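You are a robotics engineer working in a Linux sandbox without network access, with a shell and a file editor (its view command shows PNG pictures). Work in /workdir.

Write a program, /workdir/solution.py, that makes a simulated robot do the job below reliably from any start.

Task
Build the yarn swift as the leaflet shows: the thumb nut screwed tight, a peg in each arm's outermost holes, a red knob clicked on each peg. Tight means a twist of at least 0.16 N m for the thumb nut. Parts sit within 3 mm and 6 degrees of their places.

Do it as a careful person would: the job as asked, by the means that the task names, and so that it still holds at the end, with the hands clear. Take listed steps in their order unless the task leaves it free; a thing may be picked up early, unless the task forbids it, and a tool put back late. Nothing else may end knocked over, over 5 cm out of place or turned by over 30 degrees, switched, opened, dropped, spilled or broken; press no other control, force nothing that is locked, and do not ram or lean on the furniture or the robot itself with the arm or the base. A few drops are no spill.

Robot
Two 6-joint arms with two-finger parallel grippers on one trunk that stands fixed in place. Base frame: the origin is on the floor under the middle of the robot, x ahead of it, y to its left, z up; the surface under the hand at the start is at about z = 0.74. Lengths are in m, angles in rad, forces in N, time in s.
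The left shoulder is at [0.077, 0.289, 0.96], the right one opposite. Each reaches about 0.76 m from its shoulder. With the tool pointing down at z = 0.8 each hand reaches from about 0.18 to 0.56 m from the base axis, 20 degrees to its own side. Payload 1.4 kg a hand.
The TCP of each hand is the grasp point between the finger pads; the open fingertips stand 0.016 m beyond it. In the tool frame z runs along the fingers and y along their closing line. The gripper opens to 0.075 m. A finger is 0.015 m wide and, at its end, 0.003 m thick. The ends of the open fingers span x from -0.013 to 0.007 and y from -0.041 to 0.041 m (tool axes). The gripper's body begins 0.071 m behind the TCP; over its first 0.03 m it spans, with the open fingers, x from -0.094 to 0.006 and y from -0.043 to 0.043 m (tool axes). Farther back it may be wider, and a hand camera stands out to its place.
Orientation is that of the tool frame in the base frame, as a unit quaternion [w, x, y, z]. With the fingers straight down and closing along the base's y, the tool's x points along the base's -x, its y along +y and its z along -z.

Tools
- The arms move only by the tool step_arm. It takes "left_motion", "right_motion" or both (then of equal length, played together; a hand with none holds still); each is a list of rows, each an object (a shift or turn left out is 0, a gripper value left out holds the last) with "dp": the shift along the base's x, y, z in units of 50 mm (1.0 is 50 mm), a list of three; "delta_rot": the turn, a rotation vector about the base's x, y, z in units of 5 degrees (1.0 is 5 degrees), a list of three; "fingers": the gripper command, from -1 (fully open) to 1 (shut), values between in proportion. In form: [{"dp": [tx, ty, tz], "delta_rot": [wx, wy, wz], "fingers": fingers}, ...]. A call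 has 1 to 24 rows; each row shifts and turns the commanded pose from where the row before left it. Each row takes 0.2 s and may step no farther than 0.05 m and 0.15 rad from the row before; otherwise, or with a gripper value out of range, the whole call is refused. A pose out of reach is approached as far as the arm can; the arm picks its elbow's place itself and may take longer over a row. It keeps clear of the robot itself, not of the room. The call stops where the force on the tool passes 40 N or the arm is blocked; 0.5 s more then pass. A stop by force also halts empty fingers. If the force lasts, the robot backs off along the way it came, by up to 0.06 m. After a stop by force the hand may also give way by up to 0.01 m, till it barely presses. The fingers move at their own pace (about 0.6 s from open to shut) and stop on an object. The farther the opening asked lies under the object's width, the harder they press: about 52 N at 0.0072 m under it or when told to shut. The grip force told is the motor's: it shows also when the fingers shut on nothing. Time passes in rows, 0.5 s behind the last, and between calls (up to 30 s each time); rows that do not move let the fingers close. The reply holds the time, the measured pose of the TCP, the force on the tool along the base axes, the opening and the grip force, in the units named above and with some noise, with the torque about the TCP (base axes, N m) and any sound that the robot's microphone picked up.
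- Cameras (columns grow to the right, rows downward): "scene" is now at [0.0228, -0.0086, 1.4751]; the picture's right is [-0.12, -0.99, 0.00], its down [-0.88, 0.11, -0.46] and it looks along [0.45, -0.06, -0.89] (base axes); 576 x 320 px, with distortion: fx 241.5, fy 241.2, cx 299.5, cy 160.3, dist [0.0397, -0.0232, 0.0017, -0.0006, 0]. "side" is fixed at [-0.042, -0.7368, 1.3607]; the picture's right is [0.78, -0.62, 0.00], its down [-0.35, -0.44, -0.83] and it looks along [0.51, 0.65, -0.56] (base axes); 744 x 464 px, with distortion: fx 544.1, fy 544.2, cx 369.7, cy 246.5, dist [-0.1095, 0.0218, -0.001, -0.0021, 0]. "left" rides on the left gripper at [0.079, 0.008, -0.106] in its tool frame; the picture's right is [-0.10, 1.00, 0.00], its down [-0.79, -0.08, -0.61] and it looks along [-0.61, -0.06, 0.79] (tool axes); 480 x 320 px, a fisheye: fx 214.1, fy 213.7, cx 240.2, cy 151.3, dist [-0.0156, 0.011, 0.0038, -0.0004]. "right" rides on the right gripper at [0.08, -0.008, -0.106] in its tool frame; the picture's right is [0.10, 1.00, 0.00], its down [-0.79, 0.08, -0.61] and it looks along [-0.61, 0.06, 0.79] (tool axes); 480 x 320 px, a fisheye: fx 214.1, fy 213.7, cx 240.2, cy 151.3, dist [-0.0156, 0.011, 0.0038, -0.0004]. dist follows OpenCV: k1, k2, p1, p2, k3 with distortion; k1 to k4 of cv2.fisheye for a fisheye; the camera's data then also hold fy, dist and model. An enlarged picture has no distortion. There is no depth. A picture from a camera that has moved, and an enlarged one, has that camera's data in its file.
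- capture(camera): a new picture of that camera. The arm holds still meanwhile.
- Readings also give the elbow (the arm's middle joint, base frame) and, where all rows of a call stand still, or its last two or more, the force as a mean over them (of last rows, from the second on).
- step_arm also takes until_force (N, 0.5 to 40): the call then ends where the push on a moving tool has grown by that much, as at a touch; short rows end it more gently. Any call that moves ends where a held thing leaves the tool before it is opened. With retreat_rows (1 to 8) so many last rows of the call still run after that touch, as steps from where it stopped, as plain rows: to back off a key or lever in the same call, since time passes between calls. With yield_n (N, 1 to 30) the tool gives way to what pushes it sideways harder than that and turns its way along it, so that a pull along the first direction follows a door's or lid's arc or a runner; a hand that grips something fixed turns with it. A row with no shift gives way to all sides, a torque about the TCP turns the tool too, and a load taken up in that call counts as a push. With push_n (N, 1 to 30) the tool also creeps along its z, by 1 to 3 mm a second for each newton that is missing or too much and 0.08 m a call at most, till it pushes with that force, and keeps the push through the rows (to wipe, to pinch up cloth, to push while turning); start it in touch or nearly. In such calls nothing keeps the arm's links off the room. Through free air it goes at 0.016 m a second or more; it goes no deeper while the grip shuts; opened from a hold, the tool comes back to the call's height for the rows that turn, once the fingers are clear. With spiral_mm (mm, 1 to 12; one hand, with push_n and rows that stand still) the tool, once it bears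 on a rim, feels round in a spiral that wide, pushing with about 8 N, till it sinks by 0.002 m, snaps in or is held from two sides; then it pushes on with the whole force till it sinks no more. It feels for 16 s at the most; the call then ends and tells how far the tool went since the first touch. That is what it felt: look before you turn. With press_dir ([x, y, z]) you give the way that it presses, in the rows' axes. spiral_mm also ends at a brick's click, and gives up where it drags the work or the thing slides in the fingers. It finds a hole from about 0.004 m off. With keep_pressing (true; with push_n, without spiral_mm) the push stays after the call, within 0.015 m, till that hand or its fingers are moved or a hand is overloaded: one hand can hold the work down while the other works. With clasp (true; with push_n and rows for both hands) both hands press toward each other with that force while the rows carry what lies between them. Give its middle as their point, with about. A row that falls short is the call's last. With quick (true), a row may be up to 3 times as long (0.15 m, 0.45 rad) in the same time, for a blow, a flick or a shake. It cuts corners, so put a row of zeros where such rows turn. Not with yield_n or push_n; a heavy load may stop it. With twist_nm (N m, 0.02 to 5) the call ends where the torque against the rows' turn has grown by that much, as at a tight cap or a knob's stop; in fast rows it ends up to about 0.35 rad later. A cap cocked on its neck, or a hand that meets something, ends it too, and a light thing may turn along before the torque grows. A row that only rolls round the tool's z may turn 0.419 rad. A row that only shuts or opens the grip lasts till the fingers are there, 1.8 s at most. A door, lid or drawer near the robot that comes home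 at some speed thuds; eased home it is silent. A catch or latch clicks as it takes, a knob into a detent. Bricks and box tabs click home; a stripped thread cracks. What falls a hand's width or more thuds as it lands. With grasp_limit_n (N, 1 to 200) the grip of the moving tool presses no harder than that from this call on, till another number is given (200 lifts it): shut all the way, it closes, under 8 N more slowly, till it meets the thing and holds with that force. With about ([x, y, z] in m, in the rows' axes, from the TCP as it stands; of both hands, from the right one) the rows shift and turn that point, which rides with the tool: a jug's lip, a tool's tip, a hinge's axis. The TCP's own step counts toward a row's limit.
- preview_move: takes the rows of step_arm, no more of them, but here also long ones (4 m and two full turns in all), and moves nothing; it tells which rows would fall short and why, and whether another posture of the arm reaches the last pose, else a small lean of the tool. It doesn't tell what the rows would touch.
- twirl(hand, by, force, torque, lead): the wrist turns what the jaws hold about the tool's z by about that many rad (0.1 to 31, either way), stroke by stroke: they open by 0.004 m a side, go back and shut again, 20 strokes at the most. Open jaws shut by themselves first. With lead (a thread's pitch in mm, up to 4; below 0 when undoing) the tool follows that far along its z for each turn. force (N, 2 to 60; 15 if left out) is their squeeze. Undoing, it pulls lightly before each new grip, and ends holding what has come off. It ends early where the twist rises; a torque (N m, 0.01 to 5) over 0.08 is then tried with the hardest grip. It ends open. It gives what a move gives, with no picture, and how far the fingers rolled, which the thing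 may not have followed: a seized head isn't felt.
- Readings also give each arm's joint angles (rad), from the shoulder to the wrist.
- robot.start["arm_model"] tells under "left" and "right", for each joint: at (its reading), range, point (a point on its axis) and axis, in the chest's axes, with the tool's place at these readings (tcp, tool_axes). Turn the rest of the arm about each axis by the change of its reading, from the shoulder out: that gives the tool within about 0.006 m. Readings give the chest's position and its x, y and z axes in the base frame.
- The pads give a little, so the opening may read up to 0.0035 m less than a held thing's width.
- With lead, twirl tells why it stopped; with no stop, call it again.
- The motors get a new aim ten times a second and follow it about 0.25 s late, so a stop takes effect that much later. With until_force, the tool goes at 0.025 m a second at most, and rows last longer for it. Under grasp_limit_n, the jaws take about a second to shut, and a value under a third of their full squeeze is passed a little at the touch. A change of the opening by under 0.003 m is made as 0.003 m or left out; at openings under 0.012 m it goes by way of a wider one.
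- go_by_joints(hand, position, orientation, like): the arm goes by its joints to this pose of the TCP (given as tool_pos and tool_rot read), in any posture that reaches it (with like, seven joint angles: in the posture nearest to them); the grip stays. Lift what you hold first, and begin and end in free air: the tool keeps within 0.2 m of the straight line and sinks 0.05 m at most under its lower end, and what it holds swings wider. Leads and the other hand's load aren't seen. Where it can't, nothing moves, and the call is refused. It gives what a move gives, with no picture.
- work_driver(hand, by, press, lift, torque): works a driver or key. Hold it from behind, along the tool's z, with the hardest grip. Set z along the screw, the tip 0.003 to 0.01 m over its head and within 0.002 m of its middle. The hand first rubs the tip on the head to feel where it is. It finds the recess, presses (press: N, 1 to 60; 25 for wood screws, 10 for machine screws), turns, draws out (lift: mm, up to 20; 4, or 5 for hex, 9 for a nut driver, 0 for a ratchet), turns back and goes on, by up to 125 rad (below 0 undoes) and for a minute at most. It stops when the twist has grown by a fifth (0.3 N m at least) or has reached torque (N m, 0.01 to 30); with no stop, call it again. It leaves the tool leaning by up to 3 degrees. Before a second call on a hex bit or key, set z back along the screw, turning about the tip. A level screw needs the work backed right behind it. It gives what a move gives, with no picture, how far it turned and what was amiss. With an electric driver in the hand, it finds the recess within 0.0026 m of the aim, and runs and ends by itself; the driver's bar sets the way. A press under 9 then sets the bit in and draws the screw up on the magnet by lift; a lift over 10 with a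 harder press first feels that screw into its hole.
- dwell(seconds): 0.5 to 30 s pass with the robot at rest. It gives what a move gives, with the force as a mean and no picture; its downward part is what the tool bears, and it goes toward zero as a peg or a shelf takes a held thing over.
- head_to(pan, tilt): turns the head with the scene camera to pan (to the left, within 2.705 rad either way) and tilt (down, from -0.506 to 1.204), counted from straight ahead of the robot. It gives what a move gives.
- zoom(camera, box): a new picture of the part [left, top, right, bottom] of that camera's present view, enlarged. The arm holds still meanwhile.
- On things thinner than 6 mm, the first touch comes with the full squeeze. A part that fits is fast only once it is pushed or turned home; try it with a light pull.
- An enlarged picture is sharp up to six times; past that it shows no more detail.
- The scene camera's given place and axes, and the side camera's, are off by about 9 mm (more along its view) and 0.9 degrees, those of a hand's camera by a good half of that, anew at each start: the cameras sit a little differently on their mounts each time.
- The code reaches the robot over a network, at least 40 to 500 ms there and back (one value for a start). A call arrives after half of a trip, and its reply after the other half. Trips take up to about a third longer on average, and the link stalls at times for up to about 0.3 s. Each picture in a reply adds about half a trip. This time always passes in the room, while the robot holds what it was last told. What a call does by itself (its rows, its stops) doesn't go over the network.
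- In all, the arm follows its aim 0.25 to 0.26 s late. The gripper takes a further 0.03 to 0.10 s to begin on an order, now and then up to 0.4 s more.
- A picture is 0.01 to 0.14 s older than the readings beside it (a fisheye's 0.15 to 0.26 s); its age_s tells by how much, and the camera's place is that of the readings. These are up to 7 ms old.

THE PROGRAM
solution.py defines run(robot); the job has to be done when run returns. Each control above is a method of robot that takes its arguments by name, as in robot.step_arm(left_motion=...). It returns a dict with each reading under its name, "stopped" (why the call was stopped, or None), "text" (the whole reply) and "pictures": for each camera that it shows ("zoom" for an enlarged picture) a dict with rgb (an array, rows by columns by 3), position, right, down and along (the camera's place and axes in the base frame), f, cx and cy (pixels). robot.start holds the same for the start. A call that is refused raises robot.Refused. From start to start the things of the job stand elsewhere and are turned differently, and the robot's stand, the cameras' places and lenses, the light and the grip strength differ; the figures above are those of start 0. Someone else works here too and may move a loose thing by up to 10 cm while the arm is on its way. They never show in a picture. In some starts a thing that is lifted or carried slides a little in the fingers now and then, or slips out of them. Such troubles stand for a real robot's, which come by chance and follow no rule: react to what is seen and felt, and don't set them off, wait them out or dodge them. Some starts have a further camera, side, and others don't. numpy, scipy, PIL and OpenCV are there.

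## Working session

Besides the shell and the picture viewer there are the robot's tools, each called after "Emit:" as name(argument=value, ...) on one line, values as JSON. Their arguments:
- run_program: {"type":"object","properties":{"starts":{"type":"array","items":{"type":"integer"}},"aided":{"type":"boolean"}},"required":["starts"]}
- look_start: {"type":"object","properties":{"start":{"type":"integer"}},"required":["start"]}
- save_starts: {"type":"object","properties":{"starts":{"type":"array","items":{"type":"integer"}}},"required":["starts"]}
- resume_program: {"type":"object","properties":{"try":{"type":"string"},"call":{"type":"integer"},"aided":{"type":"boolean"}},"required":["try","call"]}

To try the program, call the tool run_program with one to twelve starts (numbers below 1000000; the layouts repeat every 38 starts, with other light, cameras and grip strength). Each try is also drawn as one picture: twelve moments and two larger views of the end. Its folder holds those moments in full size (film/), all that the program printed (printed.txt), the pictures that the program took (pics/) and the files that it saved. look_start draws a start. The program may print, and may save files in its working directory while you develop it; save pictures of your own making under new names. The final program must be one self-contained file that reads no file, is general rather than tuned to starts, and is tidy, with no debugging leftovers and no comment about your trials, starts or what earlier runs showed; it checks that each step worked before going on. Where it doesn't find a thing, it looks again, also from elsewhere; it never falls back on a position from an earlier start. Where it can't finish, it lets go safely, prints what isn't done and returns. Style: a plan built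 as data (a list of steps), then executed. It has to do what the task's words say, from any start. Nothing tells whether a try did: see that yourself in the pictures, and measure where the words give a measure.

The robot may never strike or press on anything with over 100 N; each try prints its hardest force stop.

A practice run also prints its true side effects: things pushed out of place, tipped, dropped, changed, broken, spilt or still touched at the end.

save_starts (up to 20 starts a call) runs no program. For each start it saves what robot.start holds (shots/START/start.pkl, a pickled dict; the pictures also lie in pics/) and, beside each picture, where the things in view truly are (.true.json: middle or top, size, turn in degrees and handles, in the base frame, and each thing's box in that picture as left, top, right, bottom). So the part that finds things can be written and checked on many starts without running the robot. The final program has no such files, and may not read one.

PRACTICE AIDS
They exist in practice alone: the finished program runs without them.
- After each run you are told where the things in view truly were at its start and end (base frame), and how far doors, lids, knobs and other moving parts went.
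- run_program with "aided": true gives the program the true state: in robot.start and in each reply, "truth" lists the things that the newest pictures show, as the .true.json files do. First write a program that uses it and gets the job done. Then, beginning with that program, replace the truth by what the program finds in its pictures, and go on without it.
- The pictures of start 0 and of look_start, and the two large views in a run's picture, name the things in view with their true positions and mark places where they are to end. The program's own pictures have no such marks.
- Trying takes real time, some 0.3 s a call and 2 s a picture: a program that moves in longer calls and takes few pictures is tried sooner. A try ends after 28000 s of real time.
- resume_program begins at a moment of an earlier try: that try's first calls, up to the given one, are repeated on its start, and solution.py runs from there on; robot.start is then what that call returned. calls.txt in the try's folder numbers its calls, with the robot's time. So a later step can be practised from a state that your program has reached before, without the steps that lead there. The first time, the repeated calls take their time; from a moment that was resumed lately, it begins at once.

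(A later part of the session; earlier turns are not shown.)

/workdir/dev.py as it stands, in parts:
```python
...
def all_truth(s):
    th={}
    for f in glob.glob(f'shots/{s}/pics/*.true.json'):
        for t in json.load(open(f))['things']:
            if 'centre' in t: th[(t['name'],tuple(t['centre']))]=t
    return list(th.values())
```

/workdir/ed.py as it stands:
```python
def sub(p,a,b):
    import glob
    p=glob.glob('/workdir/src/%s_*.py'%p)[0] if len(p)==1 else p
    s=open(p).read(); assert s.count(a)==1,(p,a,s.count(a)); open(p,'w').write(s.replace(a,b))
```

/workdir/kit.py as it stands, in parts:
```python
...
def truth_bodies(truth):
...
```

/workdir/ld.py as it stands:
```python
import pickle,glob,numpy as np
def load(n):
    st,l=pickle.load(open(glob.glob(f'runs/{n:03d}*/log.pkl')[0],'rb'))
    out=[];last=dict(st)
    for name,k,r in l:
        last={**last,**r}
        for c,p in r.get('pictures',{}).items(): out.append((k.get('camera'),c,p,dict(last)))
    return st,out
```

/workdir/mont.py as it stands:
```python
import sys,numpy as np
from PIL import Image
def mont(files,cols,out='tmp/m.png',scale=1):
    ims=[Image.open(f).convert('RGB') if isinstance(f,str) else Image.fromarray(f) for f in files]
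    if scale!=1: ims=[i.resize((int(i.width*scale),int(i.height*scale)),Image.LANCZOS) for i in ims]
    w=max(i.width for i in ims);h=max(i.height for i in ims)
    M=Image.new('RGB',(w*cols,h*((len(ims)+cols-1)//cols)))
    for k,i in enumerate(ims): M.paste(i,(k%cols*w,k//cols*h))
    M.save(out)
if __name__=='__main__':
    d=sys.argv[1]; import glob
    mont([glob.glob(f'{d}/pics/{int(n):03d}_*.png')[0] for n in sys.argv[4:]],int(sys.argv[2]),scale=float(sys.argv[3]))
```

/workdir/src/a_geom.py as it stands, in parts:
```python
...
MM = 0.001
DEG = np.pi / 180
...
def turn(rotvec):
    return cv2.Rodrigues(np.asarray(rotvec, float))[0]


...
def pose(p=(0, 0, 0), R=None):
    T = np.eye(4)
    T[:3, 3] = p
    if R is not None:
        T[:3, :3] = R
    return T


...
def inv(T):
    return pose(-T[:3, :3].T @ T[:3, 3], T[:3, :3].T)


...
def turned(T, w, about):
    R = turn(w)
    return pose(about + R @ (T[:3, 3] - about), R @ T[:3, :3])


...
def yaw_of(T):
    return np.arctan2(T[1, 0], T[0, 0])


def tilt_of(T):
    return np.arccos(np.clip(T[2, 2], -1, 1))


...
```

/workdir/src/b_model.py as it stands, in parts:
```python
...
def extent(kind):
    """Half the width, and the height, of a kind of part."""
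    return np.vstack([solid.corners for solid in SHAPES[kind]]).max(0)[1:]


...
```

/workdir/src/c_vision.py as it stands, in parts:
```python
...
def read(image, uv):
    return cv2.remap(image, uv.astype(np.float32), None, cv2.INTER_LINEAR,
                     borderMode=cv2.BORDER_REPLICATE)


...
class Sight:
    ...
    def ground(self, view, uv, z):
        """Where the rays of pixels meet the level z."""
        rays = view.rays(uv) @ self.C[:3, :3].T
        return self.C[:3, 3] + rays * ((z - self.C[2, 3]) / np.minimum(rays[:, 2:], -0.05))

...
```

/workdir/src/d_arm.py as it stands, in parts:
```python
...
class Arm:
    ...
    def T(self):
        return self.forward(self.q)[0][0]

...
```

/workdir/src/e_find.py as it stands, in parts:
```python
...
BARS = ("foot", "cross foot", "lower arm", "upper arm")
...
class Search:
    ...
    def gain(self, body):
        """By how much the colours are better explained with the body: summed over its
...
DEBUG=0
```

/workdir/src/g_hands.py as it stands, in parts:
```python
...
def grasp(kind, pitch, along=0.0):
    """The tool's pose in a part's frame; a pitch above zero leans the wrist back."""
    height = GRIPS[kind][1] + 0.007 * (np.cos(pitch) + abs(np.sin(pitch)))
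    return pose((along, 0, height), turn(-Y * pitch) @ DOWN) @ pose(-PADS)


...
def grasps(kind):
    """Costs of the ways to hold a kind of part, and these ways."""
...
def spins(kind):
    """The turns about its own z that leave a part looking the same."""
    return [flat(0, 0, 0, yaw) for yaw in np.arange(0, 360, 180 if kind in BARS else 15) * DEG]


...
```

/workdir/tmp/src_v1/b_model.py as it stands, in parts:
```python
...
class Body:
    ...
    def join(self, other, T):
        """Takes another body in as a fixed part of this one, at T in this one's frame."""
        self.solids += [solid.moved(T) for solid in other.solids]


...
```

```bash
cd /workdir && cat src/h_skills.py w.py mk.py
```

```text
# --------------------------------------------------------------------------- handling the parts

# kind: what it goes on, its height there, and how far over that it meets bolt, hole or pin
FITS = {"cross foot": ("foot", 0.0, 0.081), "spacer": ("foot", 0.018, 0.072),
        "washer": ("foot", 0.052, 0.038), "lower arm": ("foot", 0.058, 0.032),
        "upper arm": ("lower arm", 0.0, 0.023), "nut": ("foot", 0.0845, 0.0055),
        "peg": ("arms", 0.003, 0.015), "knob": ("peg", 0.082, 0.007)}
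LAPPED = ("cross foot", "upper arm")                      # these drop into their base's notch
LEANS = (0, 12, -12, 22, -22)                             # a part set down so askew still falls upright
ASKEW = {"spacer": 1.2, "washer": 3, "nut": 2, "peg": 2, "knob": 2.5}     # degrees it may lean going on
NUT_HOME, THREAD = 0.077, 0.00125
SNUG, TIGHT, FIRM = 0.13, 0.19, 0.27                      # N m on the nut, beyond the wrist's friction
ROCK = 6 * DEG                                            # how far the arms give way to a push


class Fitter(Hands):
    """Taking, setting down, turning and fitting."""

    def __init__(self, robot):
        super().__init__(robot)
        self.wound, self.idle = 0.0, []                   # the nut's turns, and the twists that they took

    def take(self, plan):
        """Picks a part up; gives False, with the hand over it, if it lies otherwise than planned."""
        arm, part, width = plan.arm, plan.part, GRIPS[plan.part.kind][0]
        part.T, offset = plan.stance, inv(plan.stance) @ plan.at
        self.park(but=arm)
        self.travel(arm, shifted(plan.at, Z * HOVER), width + GAPE)
        self.inspect(arm, part)
        change = untwist(inv(plan.stance) @ part.T)
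        if np.linalg.norm(change[:3]) > 0.008 or np.linalg.norm(change[3:]) > 6 * DEG:
            return False
        at = part.T @ offset
        arm.move(shifted(at, Z * 0.002), pace=0.015)
        if arm.trim(at, PADS, np.diag([2 * MM, 2 * MM, 1.5 * MM] + [1.5 * DEG] * 3), 5) > 3:
            raise Setback(f"the {arm.hand} hand does not get round the {part.kind}")
        arm.grip(0)
        if not -0.0045 < arm.opening - width < 0.002:
            raise Setback(f"the fingers have not closed on the {part.kind}")
        T = inv(arm.T) @ part.T
        axis = T[:3, 1] if part.kind in BARS else T[:3, 2]
        T = turned(T, swing(axis, Y * axis if part.kind in BARS else axis - Y * axis), PADS)
        self.forget(part)
        part.T = part.home = shifted(T, -Y * T[1, 3])
        part.carried, part.solids, arm.load = True, part.solids + SHADED.get(part.kind, []), part
        arm.move(shifted(arm.T, Z * 0.035), pace=0.012)
        return True

    def let_go(self, arm, rise):
        part, arm.load = arm.load, None
        part = Body(part.kind, arm.T @ part.T)
        self.bodies.append(part)
        arm.grip(arm.opening + 0.013)
        arm.move(shifted(arm.T, Z * rise), pace=0.02)
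        return part

    def set_down(self, arm, seats):
        """Stands the part in a hand on one of some places on the board."""
        part = arm.load
        leans = (0,) if part.kind in BARS else LEANS
        plan = self.choose_put(arm, seats, 0.01, leans) if seats else Plan(np.inf)
        if plan.cost == np.inf:
            raise Setback(f"there is no place to set the {part.kind} down")
        self.travel(arm, shifted(plan.put, Z * 0.03) @ inv(part.T))
        self.look(arm, apply(arm.T, part.middle), [part])
        arm.move(shifted(plan.put, -Z * 0.003) @ inv(part.T), pace=0.01, free=False)
        part = self.let_go(arm, HOVER)
        part.T = flat(*part.middle[:2], TOP, yaw_of(part.T))
        self.inspect(arm, part)

    def put_aside(self, arm):
        self.set_down(arm, self.free_spots(arm.load, arm.T[:3, 3]))

    def relocate(self, part):
        """Stands a part that is awkward to take upright on a free spot."""
        spots, leans = self.free_spots(part, part.p), (0,) if part.kind in BARS else LEANS
        plan = self.choose(part, spots, 0.01, leans)
        if plan.cost < np.inf:
            if self.take(plan):
                self.set_down(plan.arm, spots)
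            return
        for rotor, angle in itertools.product(self.built("lower arm"), (45, 22, -22, 90)):
            with supposing(rotor, rotor.T @ flat(0, 0, 0, angle * DEG)):
                plan = self.choose(part, spots, 0.01, leans)
            if plan.cost < np.inf:
                self.turn_arms(angle * DEG)
                return self.relocate(part)
        raise Setback(f"no hand can take the {part.kind}")

    def pushes(self, angle):
        """Ways to turn the arms with the side of the shut fingers: costs, hands and tool poses."""
        rotor, sign = self.one("lower arm"), np.sign(angle)
        corners = np.vstack([solid.samples for solid in gripper(0).solids])
        spokes = yaw_of(rotor.T) + np.arange(0, 4, 1 if self.built("upper arm") else 2) * np.pi / 2
        for arm in self.arms:
            ways, costs = [], []
            for skew, pitch in itertools.product(range(-90, 91, 30), (0, 12, 24)):
                R = turn(Z * (arm.chain.bearing(rotor.p) + skew * DEG)) @ turn(-Y * pitch * DEG) @ DOWN
                points = corners @ R.T
                tips = points[points[:, 2] < points[:, 2].min() + 0.016]
                for spoke, radius in itertools.product(spokes, (0.075, 0.11)):
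                    ways.append([])
                    costs.append(0.002 * pitch ** 2 + 0.5 * (radius < 0.1))
                    for step in np.r_[-sign * 0.014 / radius, np.linspace(0, angle, 5)]:
                        out = heading(spoke + step)
                        ahead = sign * np.cross(Z, out)
                        ways[-1].append(pose(rotor.p + radius * out - (0.015 + (tips @ ahead).max()) * ahead
                                             + Z * (0.002 - tips[:, 2].min()), R))
            ways = np.array(ways)
            lifted = nudged(ways[:, [0, -1]], np.r_[Z * 0.04, 0, 0, 0])
            costs = costs + 3 * strain(arm, np.concatenate([ways, lifted], 1)).mean(1)
            yield from ((cost, arm, way) for cost, way in zip(costs, ways) if cost < np.inf)

    def push_arms(self, angle):
        """Turns the arms in one push; gives False if no hand can."""
        rotor, rooms, solids = self.one("lower arm"), [], hand_solids(0)
        for step in np.r_[0, np.linspace(0, angle, 5)]:
            with supposing(rotor, rotor.T @ flat(0, 0, 0, step)):
                rooms.append(self.room(*self.swift()[1:]))
        for _, arm, way in sorted(self.pushes(angle), key=lambda push: push[0]):
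            if arm.load is None and all(room.gap(solids, shifted(T, Z * rise), 0.012) > 0.01
                                        for room, T in zip(rooms, way) for rise in (0, 0.04)):
                break
        else:
            return False
        self.park(but=arm)
        self.travel(arm, shifted(way[0], Z * 0.04), 0)
        before = flat(*rotor.p, yaw_of(rotor.T))
        self.look(arm, free=self.swift())
        if abs(wrap(yaw_of(rotor.T) - yaw_of(before))) < 4 * DEG:
            way = nudged(way, np.r_[rotor.p - before[:3, 3], 0, 0, 0])
            arm.move(way[0], pace=0.015)
            arm.follow(np.vstack([arm.line(*way[1:], pace=0.008)]), free=False)
            arm.move(shifted(arm.T, unit(way[-2, :3, 3] - way[-1, :3, 3]) * 0.003 + Z * 0.04), pace=0.02)
            rotor.place(flat(*rotor.p, yaw_of(before) + angle))
            self.look(arm, free=self.swift())
        return True

    def turn_arms(self, angle, within=7 * DEG):
        """Turns the arms about the bolt by an angle."""
        rotor, foot = self.one("lower arm"), self.one("foot")
        left, most = angle, 100 * DEG
        goal = yaw_of(rotor.T) - yaw_of(foot.T) + angle
        for _ in range(10):
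            if abs(left) < within:
                return
            if not self.push_arms(left / np.ceil(abs(left) / most)):
                most /= 2
            left = wrap(goal - yaw_of(rotor.T) + yaw_of(foot.T))
        raise Setback("the arms do not turn as they should")

    def line_up(self, arm, base, seat, entry):
        """Brings the part in a hand over its seat, so that the shoulder alone lowers it in."""
        part, free = arm.load, [arm.load] + list(dict.fromkeys(self.swift() + base.chain))
        for attempt in range(5):
            self.look(arm, apply(base.T @ seat, Z * entry), free,
                      wide=attempt == 0 or part.kind in BARS)
            if base.support < 0.2 and base.seen > 30:
                raise Setback(f"the {base.kind} is not where it was")
            q = arm.solve(shifted(base.T @ seat, Z * entry) @ inv(part.T), arm.q)[0][0]
            motion = arm.forward(q)[1][0][:, 1]
            motion, rate = motion / motion[2], np.eye(6)[1] / motion[2]
            askew, spin = ASKEW.get(part.kind, 1.5) * DEG, (1.5 if part.kind in LAPPED else 8) * DEG
            slack = np.diag([0.6 * MM, 0.6 * MM, 0, askew, askew, spin])
            slack[2], before = 0.002 * motion, arm.q
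            left = arm.trim(arm.forward(q + 0.0055 * rate)[0][0], part.p, slack)
            if attempt and left < 1.6 and np.abs(arm.q - before).max() < 0.012:
                break
        return rate

    def insert(self, arm, base, seat):
        """Fits the part in a hand to its seat and lets go of it."""
        part, entry = arm.load, FITS[arm.load.kind][2]
        plan = self.choose_put(arm, [(0, base.T @ seat)], entry)
        if plan.cost == np.inf:
            raise Setback(f"the {arm.hand} hand does not reach the {part.kind}'s place")
        seat = inv(base.T) @ plan.put

        def tool(height):
            return shifted(base.T @ seat, Z * height) @ inv(part.T)

        def height():
            return (arm.T @ part.T - base.T @ seat)[2, 3]

        finish = {"peg": self.press_peg, "knob": self.press_knob}.get(part.kind, self.slide_down)
        self.travel(arm, tool(entry + 0.02))
        for _ in range(4):
            rate = self.line_up(arm, base, seat, entry)
            path = [arm.q - rate * (height() - entry + 0.007) * t for t in (1 / 3, 2 / 3, 1)]
            arm.follow(path, free=False)
            if height() > entry - 0.003:
                arm.follow(path[-1:], free=False, push=4)
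            if finish(arm, tool, height):
                break
            print(f"the {part.kind} did not go in; once more")
            arm.move(tool(max(height(), 0) + 0.005), tool(entry + 0.012), pace=0.012, free=False)
        else:
            raise Setback(f"the {part.kind} does not go in")
        part = self.let_go(arm, 0.045 if part.kind in ("peg", "knob") else max(entry + 0.012, 0.03))
        part.mount(base, spun_like(seat, inv(base.T) @ part.T) if part.kind == "lower arm" else seat)
        free = dict.fromkeys(self.swift() + [body for body in part.chain if body.kind in PLAY])
        self.look(arm, part.middle, list(free), wide=True)
        if part.support < 0.2 and part.seen > 10:
            self.forget(part)
            raise Setback(f"the {part.kind} is not seen in its place")

    def slide_down(self, arm, tool, height):
        """Lowers a part that has met the bolt's end down the bolt."""
        part, entry = arm.load, FITS[arm.load.kind][2]
        if height() > entry - 0.002:
            return False
        for level in (0.014, -0.004) if part.kind in LAPPED else (-0.004,):
            for aim in np.linspace(height(), level, int(abs(height() - level) / 0.02) + 2)[1:]:
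                arm.move(tool(aim), pace=0.008, free=False)
                if height() > max(aim, 0) + 0.011:
                    return False
            if level > 0:
                self.look(arm, apply(arm.T, part.p), [part] + self.swift())
                arm.trim(tool(level), part.p, np.diag([2 * MM, 2 * MM, 3 * MM, 2 * DEG, 2 * DEG, 0.8 * DEG]), 4)
        tips = apply(inv(part.T), np.vstack([solid.corners for solid in FINGERS[1]]))[:, 2].min()
        if height() + min(tips, 0) > 0.002:
            arm.move(tool(-0.004), free=False, push=5)
            arm.follow([arm.q], free=False)
        return height() + min(tips, 0) < 0.0045

    def rocked(self, T, tilt):
        """A tool pose at an arm's end, when the arms have given way by a tilt."""
        hub = self.one("lower arm").p
        return turned(T, np.cross(Z, unit((T[:3, 3] - hub) * [1, 1, 0])) * tilt, hub)

    def press_peg(self, arm, tool, height):
        """Pushes a peg home; one that has missed its hole stands too high at the arms' stop."""
        path = arm.line(tool(0.002), self.rocked(tool(0), ROCK), pace=0.006)
        arm.follow(path, free=False)
        if height() > -0.013:
            arm.follow(path[-1:], free=False, push=4)
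        if height() > -0.0115:
            return False
        arm.follow(path[-1:], free=False, push=9)
        arm.move(self.rocked(tool(0), DEG), pace=0.008, free=False)
        return True

    def press_knob(self, arm, tool, height):
        """Presses a knob on, harder and harder, till it is heard to snap."""
        arm.heard = ""
        path = arm.line(self.rocked(tool(0), ROCK), pace=0.006)
        arm.follow(path, free=False)
        for push in (12, 18, 23, 28):
            arm.follow(path[-1:], free=False, push=push)
            if "snap" in arm.heard or "click" in arm.heard:
                arm.follow(path[-1:], free=False)
                arm.move(self.rocked(tool(0), DEG), pace=0.008, free=False)
                return True
        return False

    def stroke(self, nut):
        """The hand, grasp and yaws of the longest clockwise turn that can be given the nut."""
        best = (-np.inf,)
        for arm, pitch in itertools.product(self.arms, range(0, 25, 6)):
            yaws, way = arm.chain.bearing(nut.p) + np.arange(135, -136, -7.5) * DEG, grasp("nut", pitch * DEG)
            poses = np.array([[flat(*nut.p[:2], TOP + z, yaw) @ way for z in (NUT_HOME, 0.105)] for yaw in yaws])
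            runs = itertools.groupby(zip(np.isfinite(strain(arm, poses)).all(1), yaws), key=lambda r: r[0])
            for run in ([yaw for _, yaw in group] for ok, group in runs if ok):
                best = max(best, (len(run) - 0.4 * pitch, arm, way, np.array(run)), key=lambda b: b[0])
        if len(best) == 1 or len(best[3]) < 6:
            raise Setback("no hand can turn the nut")
        return best[1:]

    def wind(self, arm, path):
        """One stroke on the gripped nut. Once it is snug, it is pressed hard, so that the feet
        hold on the board, and turned on. Gives the steps made and the twist then reached."""
        done, twists = 0, []
        while done < len(path) - 1 and len(twists) < 5 and max(twists, default=0) < FIRM:
            steps = 2 if twists else 4 if self.wound > 4.4 or not self.idle else 16
            arm.follow(path[done + 1:done + 1 + steps], free=False, push=17 if twists else 9)
            done = min(done + steps, len(path) - 1)
            twist = arm.twist - np.median(self.idle or [min(arm.twist, 0.25)])
            if twists or twist > SNUG:
                twists.append(twist)
            else:
                self.idle.append(arm.twist)
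            if twists and self.wound < 3.5:
                raise Setback("the nut binds before it is down")
        return done, max(twists[1:] + [twist for twist in twists if twist > FIRM], default=0)

    def screw(self, nut):
        """Screws the nut down, stroke by stroke, till it is tight."""
        foot, free = nut.base, self.swift() + [nut]
        arm, way, yaws = self.stroke(nut)

        def tool(yaw, rise=0.002):
            return flat(*(nut.p + Z * rise), yaw) @ way

        self.park(but=arm)
        self.travel(arm, tool(yaws[0], 0.025), 0.055)
        self.look(arm, nut.middle, free, wide=True)
        arm.move(tool(yaws[0]), pace=0.012)
        self.look(arm, nut.middle, free)
        for _ in range(int(10 * 2 * np.pi / np.ptp(yaws))):
            arm.trim(tool(yaws[0]), PADS, np.diag([1.5 * MM] * 3 + [1.5 * DEG] * 2 + [8 * DEG]), 3)
            arm.grip(0)
            if abs(arm.opening - GRIPS["nut"][0]) > 0.003:
                raise Setback("the fingers have not closed on the nut")
            done, twist = self.wind(arm, arm.solve([tool(yaw) for yaw in yaws])[0])
            arm.follow([arm.q], free=False)
            arm.grip(0.055)
            turns = (yaws[0] - yaws[done]) / (2 * np.pi)
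            self.wound += turns
            nut.mount(foot, flat(0, 0, max(NUT_HOME, nut.seat[2, 3] - THREAD * turns)))
            arm.follow(arm.solve([tool(yaw, 0.004) for yaw in yaws[done::-1]])[0])
            self.look(arm, nut.middle, free, wide=self.wound > 4.4)
            if twist > TIGHT and nut.seat[2, 3] < NUT_HOME + 0.004:
                arm.move(tool(yaws[0], 0.025), pace=0.015)
                return
        raise Setback("the nut does not come tight")
import traceback,os
NAMES={'foot':'swift foot','cross foot':'cross foot','spacer':'swift spacer','washer':'thrust washer','nut':'thumb nut','peg':'swift peg','knob':'peg knob','lower arm':'swift arm','upper arm':'swift arm'}
DEPTH=[0]; REC=[None]; T00=time.time()
def ncall(): return BASE[0]+len(REC[0].log)
def say(*a): print('%4d'%ncall(),' '*DEPTH[0]+' '.join(str(x) for x in a))
def brief(x):
    if isinstance(x,Arm): return x.hand
    if isinstance(x,Body): return '%s@%s'%(x.kind,np.round(x.p*1000).astype(int).tolist())
    if isinstance(x,Plan):
        if x.cost==np.inf: return 'NOPLAN'
        if x.stance is None: return 'put c%.1f'%x.cost
        G=inv(x.stance)@x.at; z=G[:3,2]
        return '<c%.1f %s %s pitch %d along %d roll %d tilt %d>'%(x.cost,x.arm.hand,brief(x.part),round(np.degrees(np.arctan2(z[0],-z[2]))),apply(G,PADS)[0]*1000,np.degrees(np.arcsin(G[2,1])),tilt_of(x.part.T)/DEG)
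    if isinstance(x,(float,np.floating)): return '%.3f'%x
    if isinstance(x,(bool,int,str,np.bool_)): return str(x)
    return ''
def traced(cls,name,result=False):
    f=getattr(cls,name)
    def g(s,*a,**k):
        say(name,*[brief(x) for x in a]); DEPTH[0]+=1
        try: out=f(s,*a,**k)
        finally: DEPTH[0]-=1
        if result: say(' ->',name,brief(out))
        return out
    setattr(cls,name,g)
for n in 'take push_arms slide_down press_peg press_knob'.split(): traced(Fitter,n,True)
for n in 'let_go set_down put_aside relocate turn_arms line_up insert screw'.split(): traced(Fitter,n)
for n in 'survey view_from'.split(): traced(Hands,n)
for n in 'inspect forget'.split(): traced(Bench,n)
for n in 'recover give_up'.split(): traced(Builder,n)
def terr(body,arm):
    tru=[r.get('truth') for n,k,r in REC[0].log[-2:] if r.get('truth')]
    T=arm.T@body.T if body.carried else body.T
    h=0.09 if body.kind=='foot' else extent(body.kind)[1]
    c=apply(T,Z*h/2); ts=[t for x in tru for t in x if t['name']==NAMES.get(body.kind) and 'centre' in t]
    if not ts: return ''
    t=min(ts,key=lambda t:np.linalg.norm(t['centre']-c)); s='E%s'%np.round((c-t['centre'])*1000).astype(int).tolist()
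    if body.kind in BARS and 'yaw' in t: s+='y%.0f'%(wrap(yaw_of(T)-t['yaw']*DEG,np.pi)/DEG)
    if 'tilt' in t: s+='t%.0f/%.0f'%(tilt_of(T)/DEG,min(t['tilt'],180-t['tilt']))
    return s.replace(' ','')
def short(v): return '['+' '.join('%.1f'%x for x in v).replace('-0.0','0').replace('0.0','0')+']' if np.abs(v).max()<9.95 else '['+' '.join('%.0f'%x for x in v)+']'
def shown(sight,bodies):
    if not OVERLAYS: return
    ims=[overlay(sight,bodies,k,1,step=4) for k in range(len(sight.views))]
    H=max(i.shape[0] for i in ims); im=np.hstack([np.pad(i,((0,H-i.shape[0]),(0,0),(0,0))) for i in ims])
    Image.fromarray(im).save('o%04d.jpg'%ncall(),quality=90)
_look=Bench.look
def _look2(b,arm,close=None,free=(),wide=False):
    old=[x.T.copy() for x in free]; T0=arm.T; keep=[]; sh=b.shoot
    if STATES: pre=io.BytesIO(); _P(pre).dump((b,(arm,close,list(free),wide)))
    b.shoot=lambda *a,**k:(keep.append(sh(*a,**k)),keep[-1])[1]
    try: return _look(b,arm,close,free,wide)
    finally:
        del b.shoot
        if STATES: open('look%04d.pkl'%ncall(),'wb').write(pre.getvalue())
        if keep:
            shown(keep[0],b.around(arm))
            say('look',short(err(arm.T,T0)),'board %.2f'%b.bodies[0].support,*['| %s %s %.2f/%d %s'%(x.kind,short(untwist(inv(o)@x.T)*np.r_[[1000]*3,[57.3]*3]),x.support,x.seen,terr(x,arm)) for x,o in zip(free,old)])
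Bench.look=_look2
_cal=Bench.calibrate
def _cal2(b,arm):
    m=arm.mount; s=_cal(b,arm); shown(s,b.around(arm)); say('calibrate',arm.hand,fmt(inv(m)@arm.mount),'off',short(err(arm.T,arm.reading))); return s
Bench.calibrate=_cal2
_ov=Bench.overview
def _ov2(b):
    s=_ov(b); shown(s,b.around()); return s
Bench.overview=_ov2
_find=Search.find
def _find2(s,kinds,sure=0.55):
    out=_find(s,kinds,sure)
    if kinds: say('find',sure,*['| %s t%d %.2f %s'%(brief(x),tilt_of(x.T)/DEG,x.support,terr(x,None)) for x in out],'MISSING' if len(out)<len(kinds) else '')
    return out
Search.find=_find2
_send=Arm.send
def _send2(a,aims,grip=None,**k):
    n=len(REC[0].log)
    try: return _send(a,aims,grip,**k)
    finally:
        for _,kk,r in REC[0].log[n:]:
            odd={x:r[x] for x in r if x=='heard' or (x=='stopped' and r[x]) or 'hand out' in x}
            if odd: say('!!',a.hand,str(odd)[:200])
        if grip is not None and len(aims)==1: say('grip',brief(float(grip)),'->%.4f'%a.opening)
Arm.send=_send2
_follow=Arm.follow
def _follow2(a,path,grip=None,free=True,push=0.0,**k):
    r=_follow(a,path,grip,free,push,**k)
    if not free: say('push' if push else 'soft',push or '','short of goal',short(err(a.forward(path[-1])[0][0],a.T)),'F',short(np.array(r[a.hand+'_force'])),'tz %.2f'%a.twist,'open %.4f'%a.opening)
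    return r
Arm.follow=_follow2
_trim=Arm.trim
def _trim2(a,goal,point,slack,rounds=6):
    n=ncall(); e0=err(goal@pose(point),a.T@pose(point)); out=_trim(a,goal,point,slack,rounds)
    say('trim',ncall()-n,'x',short(e0),'->',short(err(goal@pose(point),a.T@pose(point))),'left %.1f'%out); return out
Arm.trim=_trim2
_travel=Hands.travel
def _travel2(b,arm,goal,grip=None):
    pre=io.BytesIO(); _P(pre).dump((b,(arm,goal,grip)))
    try: _travel(b,arm,goal,grip)
    except Setback: open('travel%04d.pkl'%ncall(),'wb').write(pre.getvalue()); raise
    say('travel',arm.hand,np.round(goal[:3,3]*1000).astype(int).tolist(),'off',short(err(goal,arm.T)))
Hands.travel=_travel2
class Stop(BaseException): pass
_run=run
def run(robot):
    global Builder
    r=REC[0]=Rec(robot); made=Builder
    if RESUME:
        b,_=restore(r,*RESUME); factory=lambda r:b
    else: factory=made
    done=[0]
    for k,(name,action,*a) in enumerate(PLAN):
        def step(b,*a,action=action,name=name,k=k):
            globals()['Builder']=made
            if ncall()>done[0]:
                done[0]=ncall(); checkpoint(b,'real %.0fs'%(time.time()-T00))
            if k>=UNTIL or ncall()>MAXCALLS: raise Stop()
            n=ncall(); action(b,*a)
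            if ncall()>n: print('#### done:',name,ncall()-n,'calls')
        PLAN[k]=(name,step,*a)
    done[0]=BASE[0]; Builder=factory
    global TRIES; TRIES=min(TRIES,MAXTRIES)
    try: _run(r)
    except Stop: print('stopped')
    except Exception: traceback.print_exc(file=sys.stdout)
    finally:
        for n,k,x in r.log:
            for p in x.get('pictures',{}).values(): p['rgb']=cv2.imencode('.png',np.asarray(p['rgb']))[1] if SAVEPICS else None
        r.save(); print('total calls',ncall(),'real %.0fs'%(time.time()-T00))
import sys
"""python3 mk.py -> final solution.py ; python3 mk.py w [NAME=value ...] -> with dev wrapper"""
import sys,glob
s=''.join(open(f).read() for f in sorted(glob.glob('/workdir/src/[a-z]_*.py')))
if len(sys.argv)>1:
    s+='\n\n'+open('/workdir/kit.py').read()+'\nRESUME=None;UNTIL=99;MAXCALLS=2500;MAXTRIES=9;OVERLAYS=1;STATES=1;SAVEPICS=1\n'+'\n'.join(sys.argv[2:])+'\n'+open('/workdir/w.py').read()
    if sys.argv[1]!='w': s+=open(sys.argv[1]).read()
open('/workdir/solution.py','w').write(s)
compile(s,'solution.py','exec')
```

```bash
cd /workdir && cat kit.py dev.py t7.py rp.py v.sh mo.py ed.py; ls; ls runs | tail -8; ls runs/031_start15 | head -30
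```

```text
import pickle,time
np.set_printoptions(precision=2, suppress=True, linewidth=200)
class Rec:
    def __init__(s,robot): s.r=robot; s.start=robot.start; s.Refused=robot.Refused; s.log=[]
    def __getattr__(s,n):
        if n.startswith('__') or n=='r': raise AttributeError(n)
        def f(**k):
            r=getattr(s.r,n)(**k); s.log.append((n,k,r)); return r
        return f
    def save(s): pickle.dump((s.start,s.log),open('log.pkl','wb'))
def down(p,yaw=0,pitch=0): return pose(p,turn(Z*yaw*DEG)@turn(-Y*pitch*DEG)@np.diag([-1.,1,-1]))
def err(goal,T): return pose_errors(goal[None],T[None])[0]*np.r_[[1000]*3,[57.3]*3]
def truth_bodies(truth):
    out=[]; seen=set()
    w=[t for t in truth if t['name']=='thrust washer'][0]['centre']; o=np.array([w[0]+.01,w[1]-.19,.749])
    for t in truth:
        if 'yaw' not in t or (t['name'],tuple(t['centre'])) in seen: continue
        seen.add((t['name'],tuple(t['centre'])))
        c=np.array(t['centre']); n=t['name']; yaw=t['yaw']*DEG
        k={'cross foot':'cross foot','swift spacer':'spacer','thrust washer':'washer','thumb nut':'nut','swift peg':'peg','peg knob':'knob'}.get(n)
        if n=='swift arm': k='upper arm' if t['tilt']>90 else 'lower arm'
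        if not k: continue
        R=turn(Z*yaw)
        if 5<t['tilt']<170:
            d=c-o; out_=np.array([-1.,0,0]) if d[0]<-140 else np.array([1.,0,0]) if d[0]>160 else np.array([0,np.sign(d[1]),0])
            out_=np.array([-1.,0,0]) if d[0]<-.14 else np.array([1.,0,0]) if d[0]>.16 else out_
            if t['tilt']>80: out_=heading(yaw)
            R=turn(np.cross(Z,out_)*t['tilt']*DEG)@turn(Z*np.arctan2(out_[1],out_[0]))
        out.append(Body(k,pose(c-R[:,2]*t['size'][2]/2,R),spread([3,3,.5],[.3,.3,3])))
    return [Body('board',flat(*o)),Body('foot',flat(*o,-45*DEG),spread([3,3,.5],[.3,.3,3]))]+out
def overlay(s,bodies,k=0,scale=2,reach=3,crop=None,step=4):
    v=s.views[k]; im=cv2.resize(v.rgb.astype(np.uint8),None,fx=scale,fy=scale,interpolation=cv2.INTER_CUBIC)
    o=Outline(v,s.place(bodies),None,step)
    if len(o.P):
        off,ok=o.measure(v,reach)
        for uv,d,f in zip(o.uv,off,ok):
            u,w=((uv+0.5)*scale-0.5).round().astype(int)
            im[max(w-(scale>1),0):w+1,max(u-(scale>1),0):u+1]=(0,0,255) if f and abs(d)<1.3 else (255,0,255)
    if crop: im=im[crop[1]*scale:crop[3]*scale,crop[0]*scale:crop[2]*scale]
    return im
def fmt(T): d=untwist(T); return '%s mm %s deg'%(np.round(d[:3]*1000,1),np.round(d[3:]/DEG,2))
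from PIL import Image
NPIC=[0]
def show(sight,bodies,tag=''):
    ims=[overlay(sight,bodies,k,1,step=4) for k in range(len(sight.views))]
    H=max(i.shape[0] for i in ims); im=np.hstack([np.pad(i,((0,H-i.shape[0]),(0,0),(0,0))) for i in ims])
    NPIC[0]+=1; Image.fromarray(im).save('o%02d_%s.png'%(NPIC[0],tag))
def tr(r,name): return [(np.round(np.array(t['centre'])*1000),t['yaw'],t['tilt']) for t in r.get('truth',[]) if t['name']==name]
import io
class _P(pickle.Pickler):
    def persistent_id(s,o):
        if isinstance(o,Rec): return 'ROBOT'
        if isinstance(o,type) and globals().get(o.__name__) is o and o.__module__ not in ('builtins',) and not o.__module__.startswith(('numpy','scipy')): return o.__name__
def checkpoint(b,tag,extra=None):
    n=BASE[0]+len(b.robot.log); f=open('state_%d.pkl'%n,'wb')
    _P(f).dump((b,extra)); print('== checkpoint',tag,'call',n)
BASE=[0]
def restore(r,run,n):
    import glob
    class U(pickle.Unpickler):
        def persistent_load(s,i): return r if i=='ROBOT' else globals()[i]
    BASE[0]=n; return U(open(glob.glob('/workdir/runs/%s/state_%d.pkl'%(run,n))[0],'rb')).load()
import glob,pickle,time,json
for _f in sorted(glob.glob('/workdir/src/[a-z]_*.py')): exec(compile(open(_f).read(),_f,'exec'))
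from mont import mont
from ld import load
np.set_printoptions(precision=2, suppress=True, linewidth=200)
def q2T(d,h):
    q=d[h+'_tool_rot']; return pose(d[h+'_tool_pos'],Rotation.from_quat([*q[1:],q[0]]).as_matrix())
exec(open('/workdir/kit.py').read())
def all_truth(s):
    th={}
    for f in glob.glob(f'shots/{s}/pics/*.true.json'):
        for t in json.load(open(f))['things']:
            if 'centre' in t: th[(t['name'],tuple(t['centre']))]=t
    return list(th.values())
exec(open('dev.py').read())
import sys
class Fake:
    def __init__(s,S): s.start=pickle.load(open(f'shots/{S}/start.pkl','rb'))
def desc(p):
    if p.cost==np.inf: return 'NONE'
    G=inv(p.stance)@p.at; z=G[:3,2]; arm=p.arm
    return 'c%.1f %s pitch %d along %d roll %d'%(p.cost,arm.hand[0],round(np.degrees(np.arctan2(z[0],-z[2]))),apply(G,PADS)[0]*1000,np.degrees(np.arcsin(G[2,1])))
if __name__=='__main__':
  for S in map(int,sys.argv[1:]):
    t0=time.time(); b=Builder(Fake(S)); b.bodies=truth_bodies(all_truth(S)); foot=b.one('foot'); print(S,foot.p,b.missing()); out=[]
    def take(plan):
        out.append('%s[%s]'%(plan.part.kind,desc(plan))); b.last=plan; return True
    def set_down(arm,seats):
        p=b.last; old=p.part.T; p.part.T=flat(*seats[0 if len(seats)==1 else p.seat][1][:3,3],yaw_of(p.put)); out.append('-> %s %d'%(np.round((p.part.p-old[:3,3])[:2]*1000),wrap(yaw_of(p.part.T)-yaw_of(old),np.pi)/DEG))
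    def turn_arms(angle,within=7*DEG):
        r=b.one('lower arm')
        if abs(angle)>within: out.append('TURN %d'%(angle/DEG)); r.place(r.T@flat(0,0,0,angle))
    def insert(arm,base,seat): b.last.part.mount(base,seat); out.append('yaw %d'%(yaw_of(base.T@seat)/DEG)) if b.last.part.kind in BARS else 0
    def screw(nut):
        arm,way,yaws=b.stroke(nut); out.append('stroke %s %d pitch %d'%(arm.hand[0],np.ptp(yaws)/DEG,np.degrees(np.arctan2(way[0,2],-way[2,2])))); foot.place(foot.T@flat(0,0,0,-30*DEG))
    b.take,b.set_down,b.turn_arms,b.insert,b.screw=take,set_down,turn_arms,insert,screw; b.survey=lambda:0
    for name,action,*a in PLAN[1:-1]:
        try: action(b,*a)
        except Setback as e: out.append('FAIL %s %s'%(e,[(np.round((x.p-b.bodies[0].p)*1000),round(tilt_of(x.T)/DEG)) for x in b.loose(a[0])])); break
    print('  ',' '.join(out),'%.0fs'%(time.time()-t0))
exec(open('dev.py').read())
import sys
class Replay(Rec):
    def __init__(s,d,n):
        s.start,log=pickle.load(open(d+'/log.pkl','rb')); s.full=log; s.log=[]
        base=0
        import re
        m=re.findall(r"RESUME=\('[^']*', ?(\d+)\)",open(d+'/solution.py').read()); s.base=int(m[-1]) if m else 0
        k=n-s.base; s.q=[]
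        while k>0 and log[k-1][0] in('capture','zoom'):
            s.q.insert(0,log[k-1]); k-=1
        s.truth=[t for _,_,r in s.q for t in r.get('truth',[])]
    def __getattr__(s,n):
        if n not in('capture','zoom'): raise AttributeError(n)
        def f(**k):
            while s.q[0][0]!=n: s.q.pop(0)
            r=copy.deepcopy(s.q.pop(0)[2])
            for p in r['pictures'].values():
                if p['rgb'].ndim<3: p['rgb']=cv2.imdecode(p['rgb'],1)
            return r
        return f
def state(run,n,name='look%04d.pkl'):
    d=sorted(glob.glob('/workdir/runs/%s*'%run))[0]; r=Replay(d,n)
    class U(pickle.Unpickler):
        def persistent_load(s,i): return r if i=='ROBOT' else globals()[i]
    return U(open(d+'/'+name%n,'rb')).load()
def sv(sight,bodies,scale=1):
    ims=[overlay(sight,bodies,k,scale,step=4) for k in range(len(sight.views))]
    H=max(i.shape[0] for i in ims); Image.fromarray(np.hstack([np.pad(i,((0,H-i.shape[0]),(0,0),(0,0))) for i in ims])).save('tmp/m.png')
#!/bin/bash
# v.sh RUN FROM TO [grep] : log lines for calls FROM..TO, free-body details shortened
f=$(ls -d /workdir/runs/$1*|head -1)/printed.txt
awk -v a=$2 -v b=$3 '{ if ($1 ~ /^[0-9]+$/) n=$1; if (n>=a && n<=b) print }' $f | sed -e 's/short of goal //' -e 's/lower arm/LA/g' -e 's/upper arm/UA/g' -e 's/cross foot/CF/g' | grep -E "${4:-.}" | cut -c1-${W:-220}
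import sys,glob
from mont import mont
d=sorted(glob.glob('runs/%s*'%sys.argv[1]))[0]
mont([f'{d}/o{int(n):04d}.jpg' for n in sys.argv[3:]],int(sys.argv[2]))
def sub(p,a,b):
    import glob
    p=glob.glob('/workdir/src/%s_*.py'%p)[0] if len(p)==1 else p
    s=open(p).read(); assert s.count(a)==1,(p,a,s.count(a)); open(p,'w').write(s.replace(a,b))
an1.py
base.py
dev.py
e1.py
e2.py
e3.py
e4.py
e5.py
ed.py
kin.py
kit.py
last.sh
ld.py
lib0.py
mk.py
mo.py
mont.py
pics
pre.py
rp.py
runs
shots
slip.py
solution.py
src
start0
t1.py
t10.py
t11.py
t12.py
t13.py
t2.py
t3.py
t4.py
t5.py
t6.py
t7.py
t8.py
t9.py
tmp
v.sh
w.py
x_common.py
026_start6
026_start7
026_start8
027_start19
028_start15
029_start15
030_start15
031_start15
calls.txt
film
film.png
log.pkl
look0104.pkl
look0113.pkl
look0117.pkl
look0124.pkl
look0126.pkl
look0130.pkl
look0134.pkl
look0141.pkl
look0147.pkl
look0150.pkl
look0155.pkl
look0160.pkl
look0164.pkl
look0168.pkl
look0178.pkl
look0182.pkl
look0188.pkl
look0193.pkl
look0200.pkl
look0204.pkl
look0206.pkl
look0216.pkl
look0226.pkl
look0235.pkl
look0246.pkl
look0255.pkl
```

View /workdir/runs/031_start15/film.png

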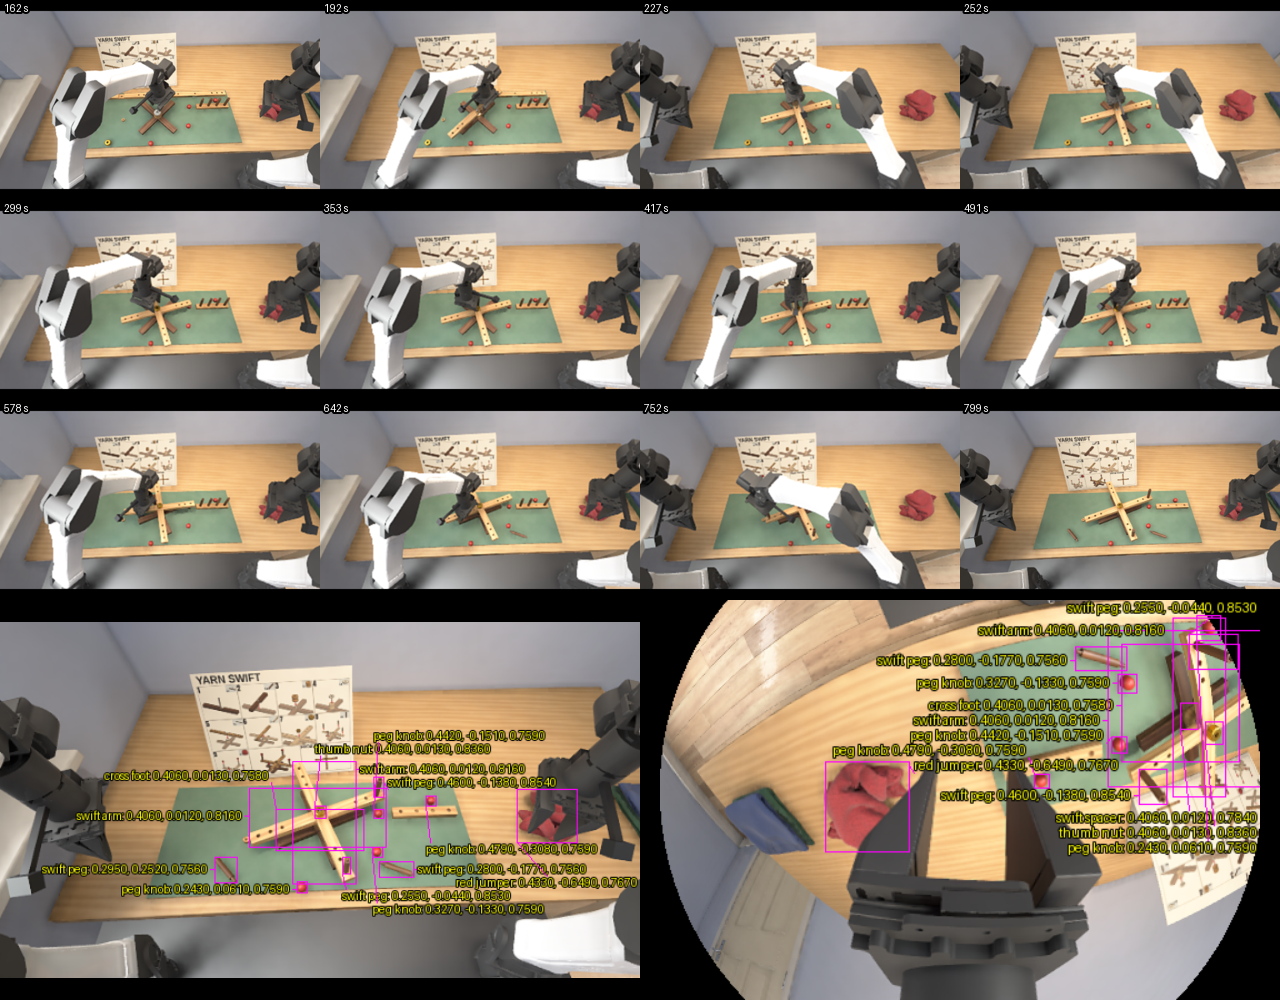

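```bash
cd /workdir && cat > t14.py <<'E'
exec(open('dev.py').read())
for S in range(20):
    bs=truth_bodies(all_truth(S)); o=bs[0].p
    print(S,'foot',np.round(o[:2]*1000).astype(int),' '.join('%s(%d,%d%s)'%(b.kind[:2],*np.round((b.middle-o)[:2]*1000),'' if tilt_of(b.T)<.05 else ' T%d'%(tilt_of(b.T)/DEG)) for b in bs if b.kind in('spacer','nut','knob')), ' '.join('%s(%d,%d,%d)'%(b.kind[:2],*np.round((b.middle-o)[:2]*1000),yaw_of(b.T)/DEG) for b in bs if b.kind in BARS[1:]))
E
python3 t14.py
```

```text
0 foot [485 -80] sp(-168,120 T14) nu(-80,167) kn(31,-421 T27) kn(-18,-146) kn(-141,-353) kn(-168,-135) cr(70,275,-88) lo(140,215,-90) up(140,-215,-90)
1 foot [435 -80] sp(-169,260 T14) nu(-131,192) kn(-160,-260 T29) kn(17,-330) kn(-83,-223) kn(20,-129) cr(70,275,-88) lo(140,215,-90) up(140,-215,-90)
2 foot [435  20] sp(-65,140) nu(-144,207) kn(-129,-59) kn(82,-144) kn(-128,-345) kn(-42,-424) cr(70,275,-88) lo(140,215,-90) up(140,-215,-90)
3 foot [ 485 -130] sp(-98,233) nu(-2,352) kn(71,-188) kn(-29,-375) kn(19,-383) kn(3,-327) cr(70,275,-88) lo(140,215,-90) up(140,-215,-90)
4 foot [ 385 -130] sp(-140,267) nu(-72,270) kn(-129,-78) kn(-4,-231) kn(-147,-363) kn(-42,-337) cr(70,275,-88) lo(140,215,-90) up(140,-215,-90)
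5 foot [ 435 -130] sp(-97,244) nu(-105,147) kn(-17,-360) kn(-117,-403) kn(-121,-211) kn(-163,-340) cr(70,275,-88) lo(140,215,-90) up(140,-215,-90)
6 foot [435  20] sp(-162,129 T21) nu(-172,288 T89) kn(-147,-390) kn(-7,-223) kn(-77,-365) kn(-139,-51) cr(70,275,-88) lo(140,215,-90) up(140,-215,-90)
7 foot [335 -30] sp(-15,361) nu(-96,272) kn(190,-273) kn(78,-188) kn(-106,-218) kn(-82,-147) cr(70,275,-88) lo(140,215,-90) up(140,-215,-90)
8 foot [385  70] sp(-159,276 T24) nu(7,368) kn(-141,-306) kn(-145,-24) kn(95,-130) kn(94,-285) cr(70,275,-88) lo(138,179,91) up(140,-215,-90)
9 foot [385 -30] sp(1,309) nu(-66,350) kn(-42,-430) kn(-38,-153) kn(-142,6) kn(-103,-234) cr(70,275,-88) lo(140,215,-90) up(140,-215,-90)
10 foot [485 -30] sp(4,339) nu(-168,-28) kn(-103,-220) kn(-141,-336) kn(-139,-398) kn(-55,-365) cr(70,275,-88) lo(140,215,-90) up(140,-215,-90)
11 foot [385 -80] sp(-159,130 T24) nu(-145,288) kn(44,-145) kn(98,-269) kn(-160,-42 T30) kn(2,-197) cr(70,275,-88) lo(140,215,-90) up(140,-215,-90)
12 foot [435  70] sp(-130,300) nu(-137,174) kn(-137,-36) kn(-91,-226) kn(30,-141) kn(-48,-275) cr(70,275,-88) lo(140,215,-90) up(140,-215,-90)
13 foot [485  70] sp(-110,295) nu(-19,264) kn(-162,-80 T26) kn(76,-125) kn(-85,-390) kn(-147,-123) cr(70,275,-88) lo(140,215,-90) up(140,-215,-90)
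14 foot [435 -80] sp(-163,242 T18) nu(-27,297) kn(11,-268) kn(-122,-273) kn(-105,-149) kn(-159,-327 T34) cr(70,275,-88) lo(140,215,-90) up(140,-215,-90)
15 foot [385  20] sp(-149,181) nu(-131,246) kn(94,-328) kn(57,-171) kn(-142,41) kn(-58,-153) cr(70,275,-88) lo(140,215,-90) up(140,-215,-90)
16 foot [485 -80] sp(-125,174) nu(-134,101) kn(-133,6) kn(10,-299) kn(-120,-390) kn(60,-420 T30) cr(70,275,-88) lo(140,215,-90) up(140,-215,-90)
17 foot [485  20] sp(-163,87 T18) nu(-123,271) kn(-74,-249) kn(-142,-370) kn(-160,-266 T29) kn(59,-130) cr(70,275,-88) lo(140,215,-90) up(140,-215,-90)
18 foot [385 -30] sp(-17,343) nu(-71,269) kn(60,-127) kn(-42,-262) kn(-78,-138) kn(-18,-165) cr(70,275,-88) lo(140,215,-90) up(140,-215,-90)
19 foot [335 -80] sp(-131,297) nu(-137,116) kn(92,-388) kn(-103,-182) kn(-42,-249) kn(-161,-324 T27) cr(70,275,-88) lo(162,235,-91) up(140,-215,-90)
```

```bash
cd /workdir && cat > tmp/e1.py <<'E'
from ed import sub
sub('e','''            if DEBUG: print('   ', '*' if ok else ' ', body.kind, np.round((inv(self.board.T) @ body.T)[:3, 3] * 1000), round(tilt_of(body.T) / DEG), 'tot %.0f mean %.2f sup %.2f/%d merit %.0f' % (body.total, body.mean, body.support, body.seen, body.merit))
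            if ok:
''','''            if ok:
''')
sub('e','''            ok = body.kind in wanted and body.support > sure and self.gain(body)[0] > max(0.7 * body.total, 15)
            if ok:
''','''            if (body.kind in wanted and body.support > sure
                    and self.gain(body)[0] > max(0.7 * body.total, 15)):
''')
sub('e','DEBUG=0\n','')
sub('c','''    def ground(self, view, uv, z):
        """Where the rays of pixels meet the level z."""
        rays = view.rays(uv) @ self.C[:3, :3].T
        return self.C[:3, 3] + rays * ((z - self.C[2, 3]) / np.minimum(rays[:, 2:], -0.05))

''','')
sub('g','''def grasps(kind):
    """Costs of the ways to hold a kind of part, and these ways."""
''','''def grasps(kind, lying):
    """Costs of the ways to hold a kind of part, and these ways."""
''')
sub('g','''    else:
        ways = [(0.002 * (pitch - 8)''','''    elif lying:
        ways = [(0.05 * pitch, grasp(kind, side * pitch * DEG, -side * 4.5 * MM * (kind == "peg")))
                for pitch in range(52, 93, 5) for side in (1, -1)]
    else:
        ways = [(0.002 * (pitch - 8)''')
sub('g','''        if part.kind in BARS:
            return [(0.01 * roll ** 2, part.T @ spin,
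                     pose(Z * 0.02 * abs(np.sin(roll * DEG)), turn(X * roll * DEG)))
                    for spin in spins(part.kind) for roll in (0, 5, -5, 10, -10, 14, -14, 18, -18)]
        ends = [part.T]
        if part.kind in ("spacer", "nut") and tilt_of(part.T) > 1:
            ends.append(part.T @ pose(Z * extent(part.kind)[1], turn(X * np.pi)))
        return [(0, T @ spin, pose()) for T in ends for spin in spins(part.kind)]
''','''        if part.kind in BARS:
            return [(0.01 * roll ** 2, part.T @ spin,
                     pose(Z * 0.02 * abs(np.sin(roll * DEG)), turn(X * roll * DEG)))
                    for spin in spins(part.kind) for roll in (0, 5, -5, 10, -10, 14, -14, 18, -18)]
        ends, middle = [part.T], Z * extent(part.kind)[1] / 2
        if part.kind in ("spacer", "nut") and part.lying:
            ends.append(part.T @ turned(pose(), X * np.pi, middle))
        stances = [(0, T @ spin, pose()) for T in ends for spin in spins(part.kind)]
        if part.askew and not part.lying:                 # the closing fingers right it
            stances += [(8 * abs(roll), T, turned(pose(), X * roll, middle)) for _, T, _ in stances
                        for roll in -np.arcsin(T[2, 1]) * np.array([0.5, 1]) if abs(roll) > 5 * DEG]
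        return stances
''')
sub('g','grasp_costs, ways = grasps(part.kind)','grasp_costs, ways = grasps(part.kind, part.lying)')
sub('b','''    @property
    def expected(self):''','''    @property
    def askew(self):
        return tilt_of(self.T) > 3 * DEG

    @property
    def lying(self):
        return tilt_of(self.T) > 60 * DEG

    @property
    def expected(self):''')
sub('h','LEANS = (0, 12, -12, 22, -22)     ','LEANS = (0, 12, -12, 22, -22, 32, -32)')
E
python3 tmp/e1.py; grep -n "LEANS =" src/h_skills.py
```

```text
11:LEANS = (0, 12, -12, 22, -22, 32, -32)                        # a part set down so askew still falls upright
```

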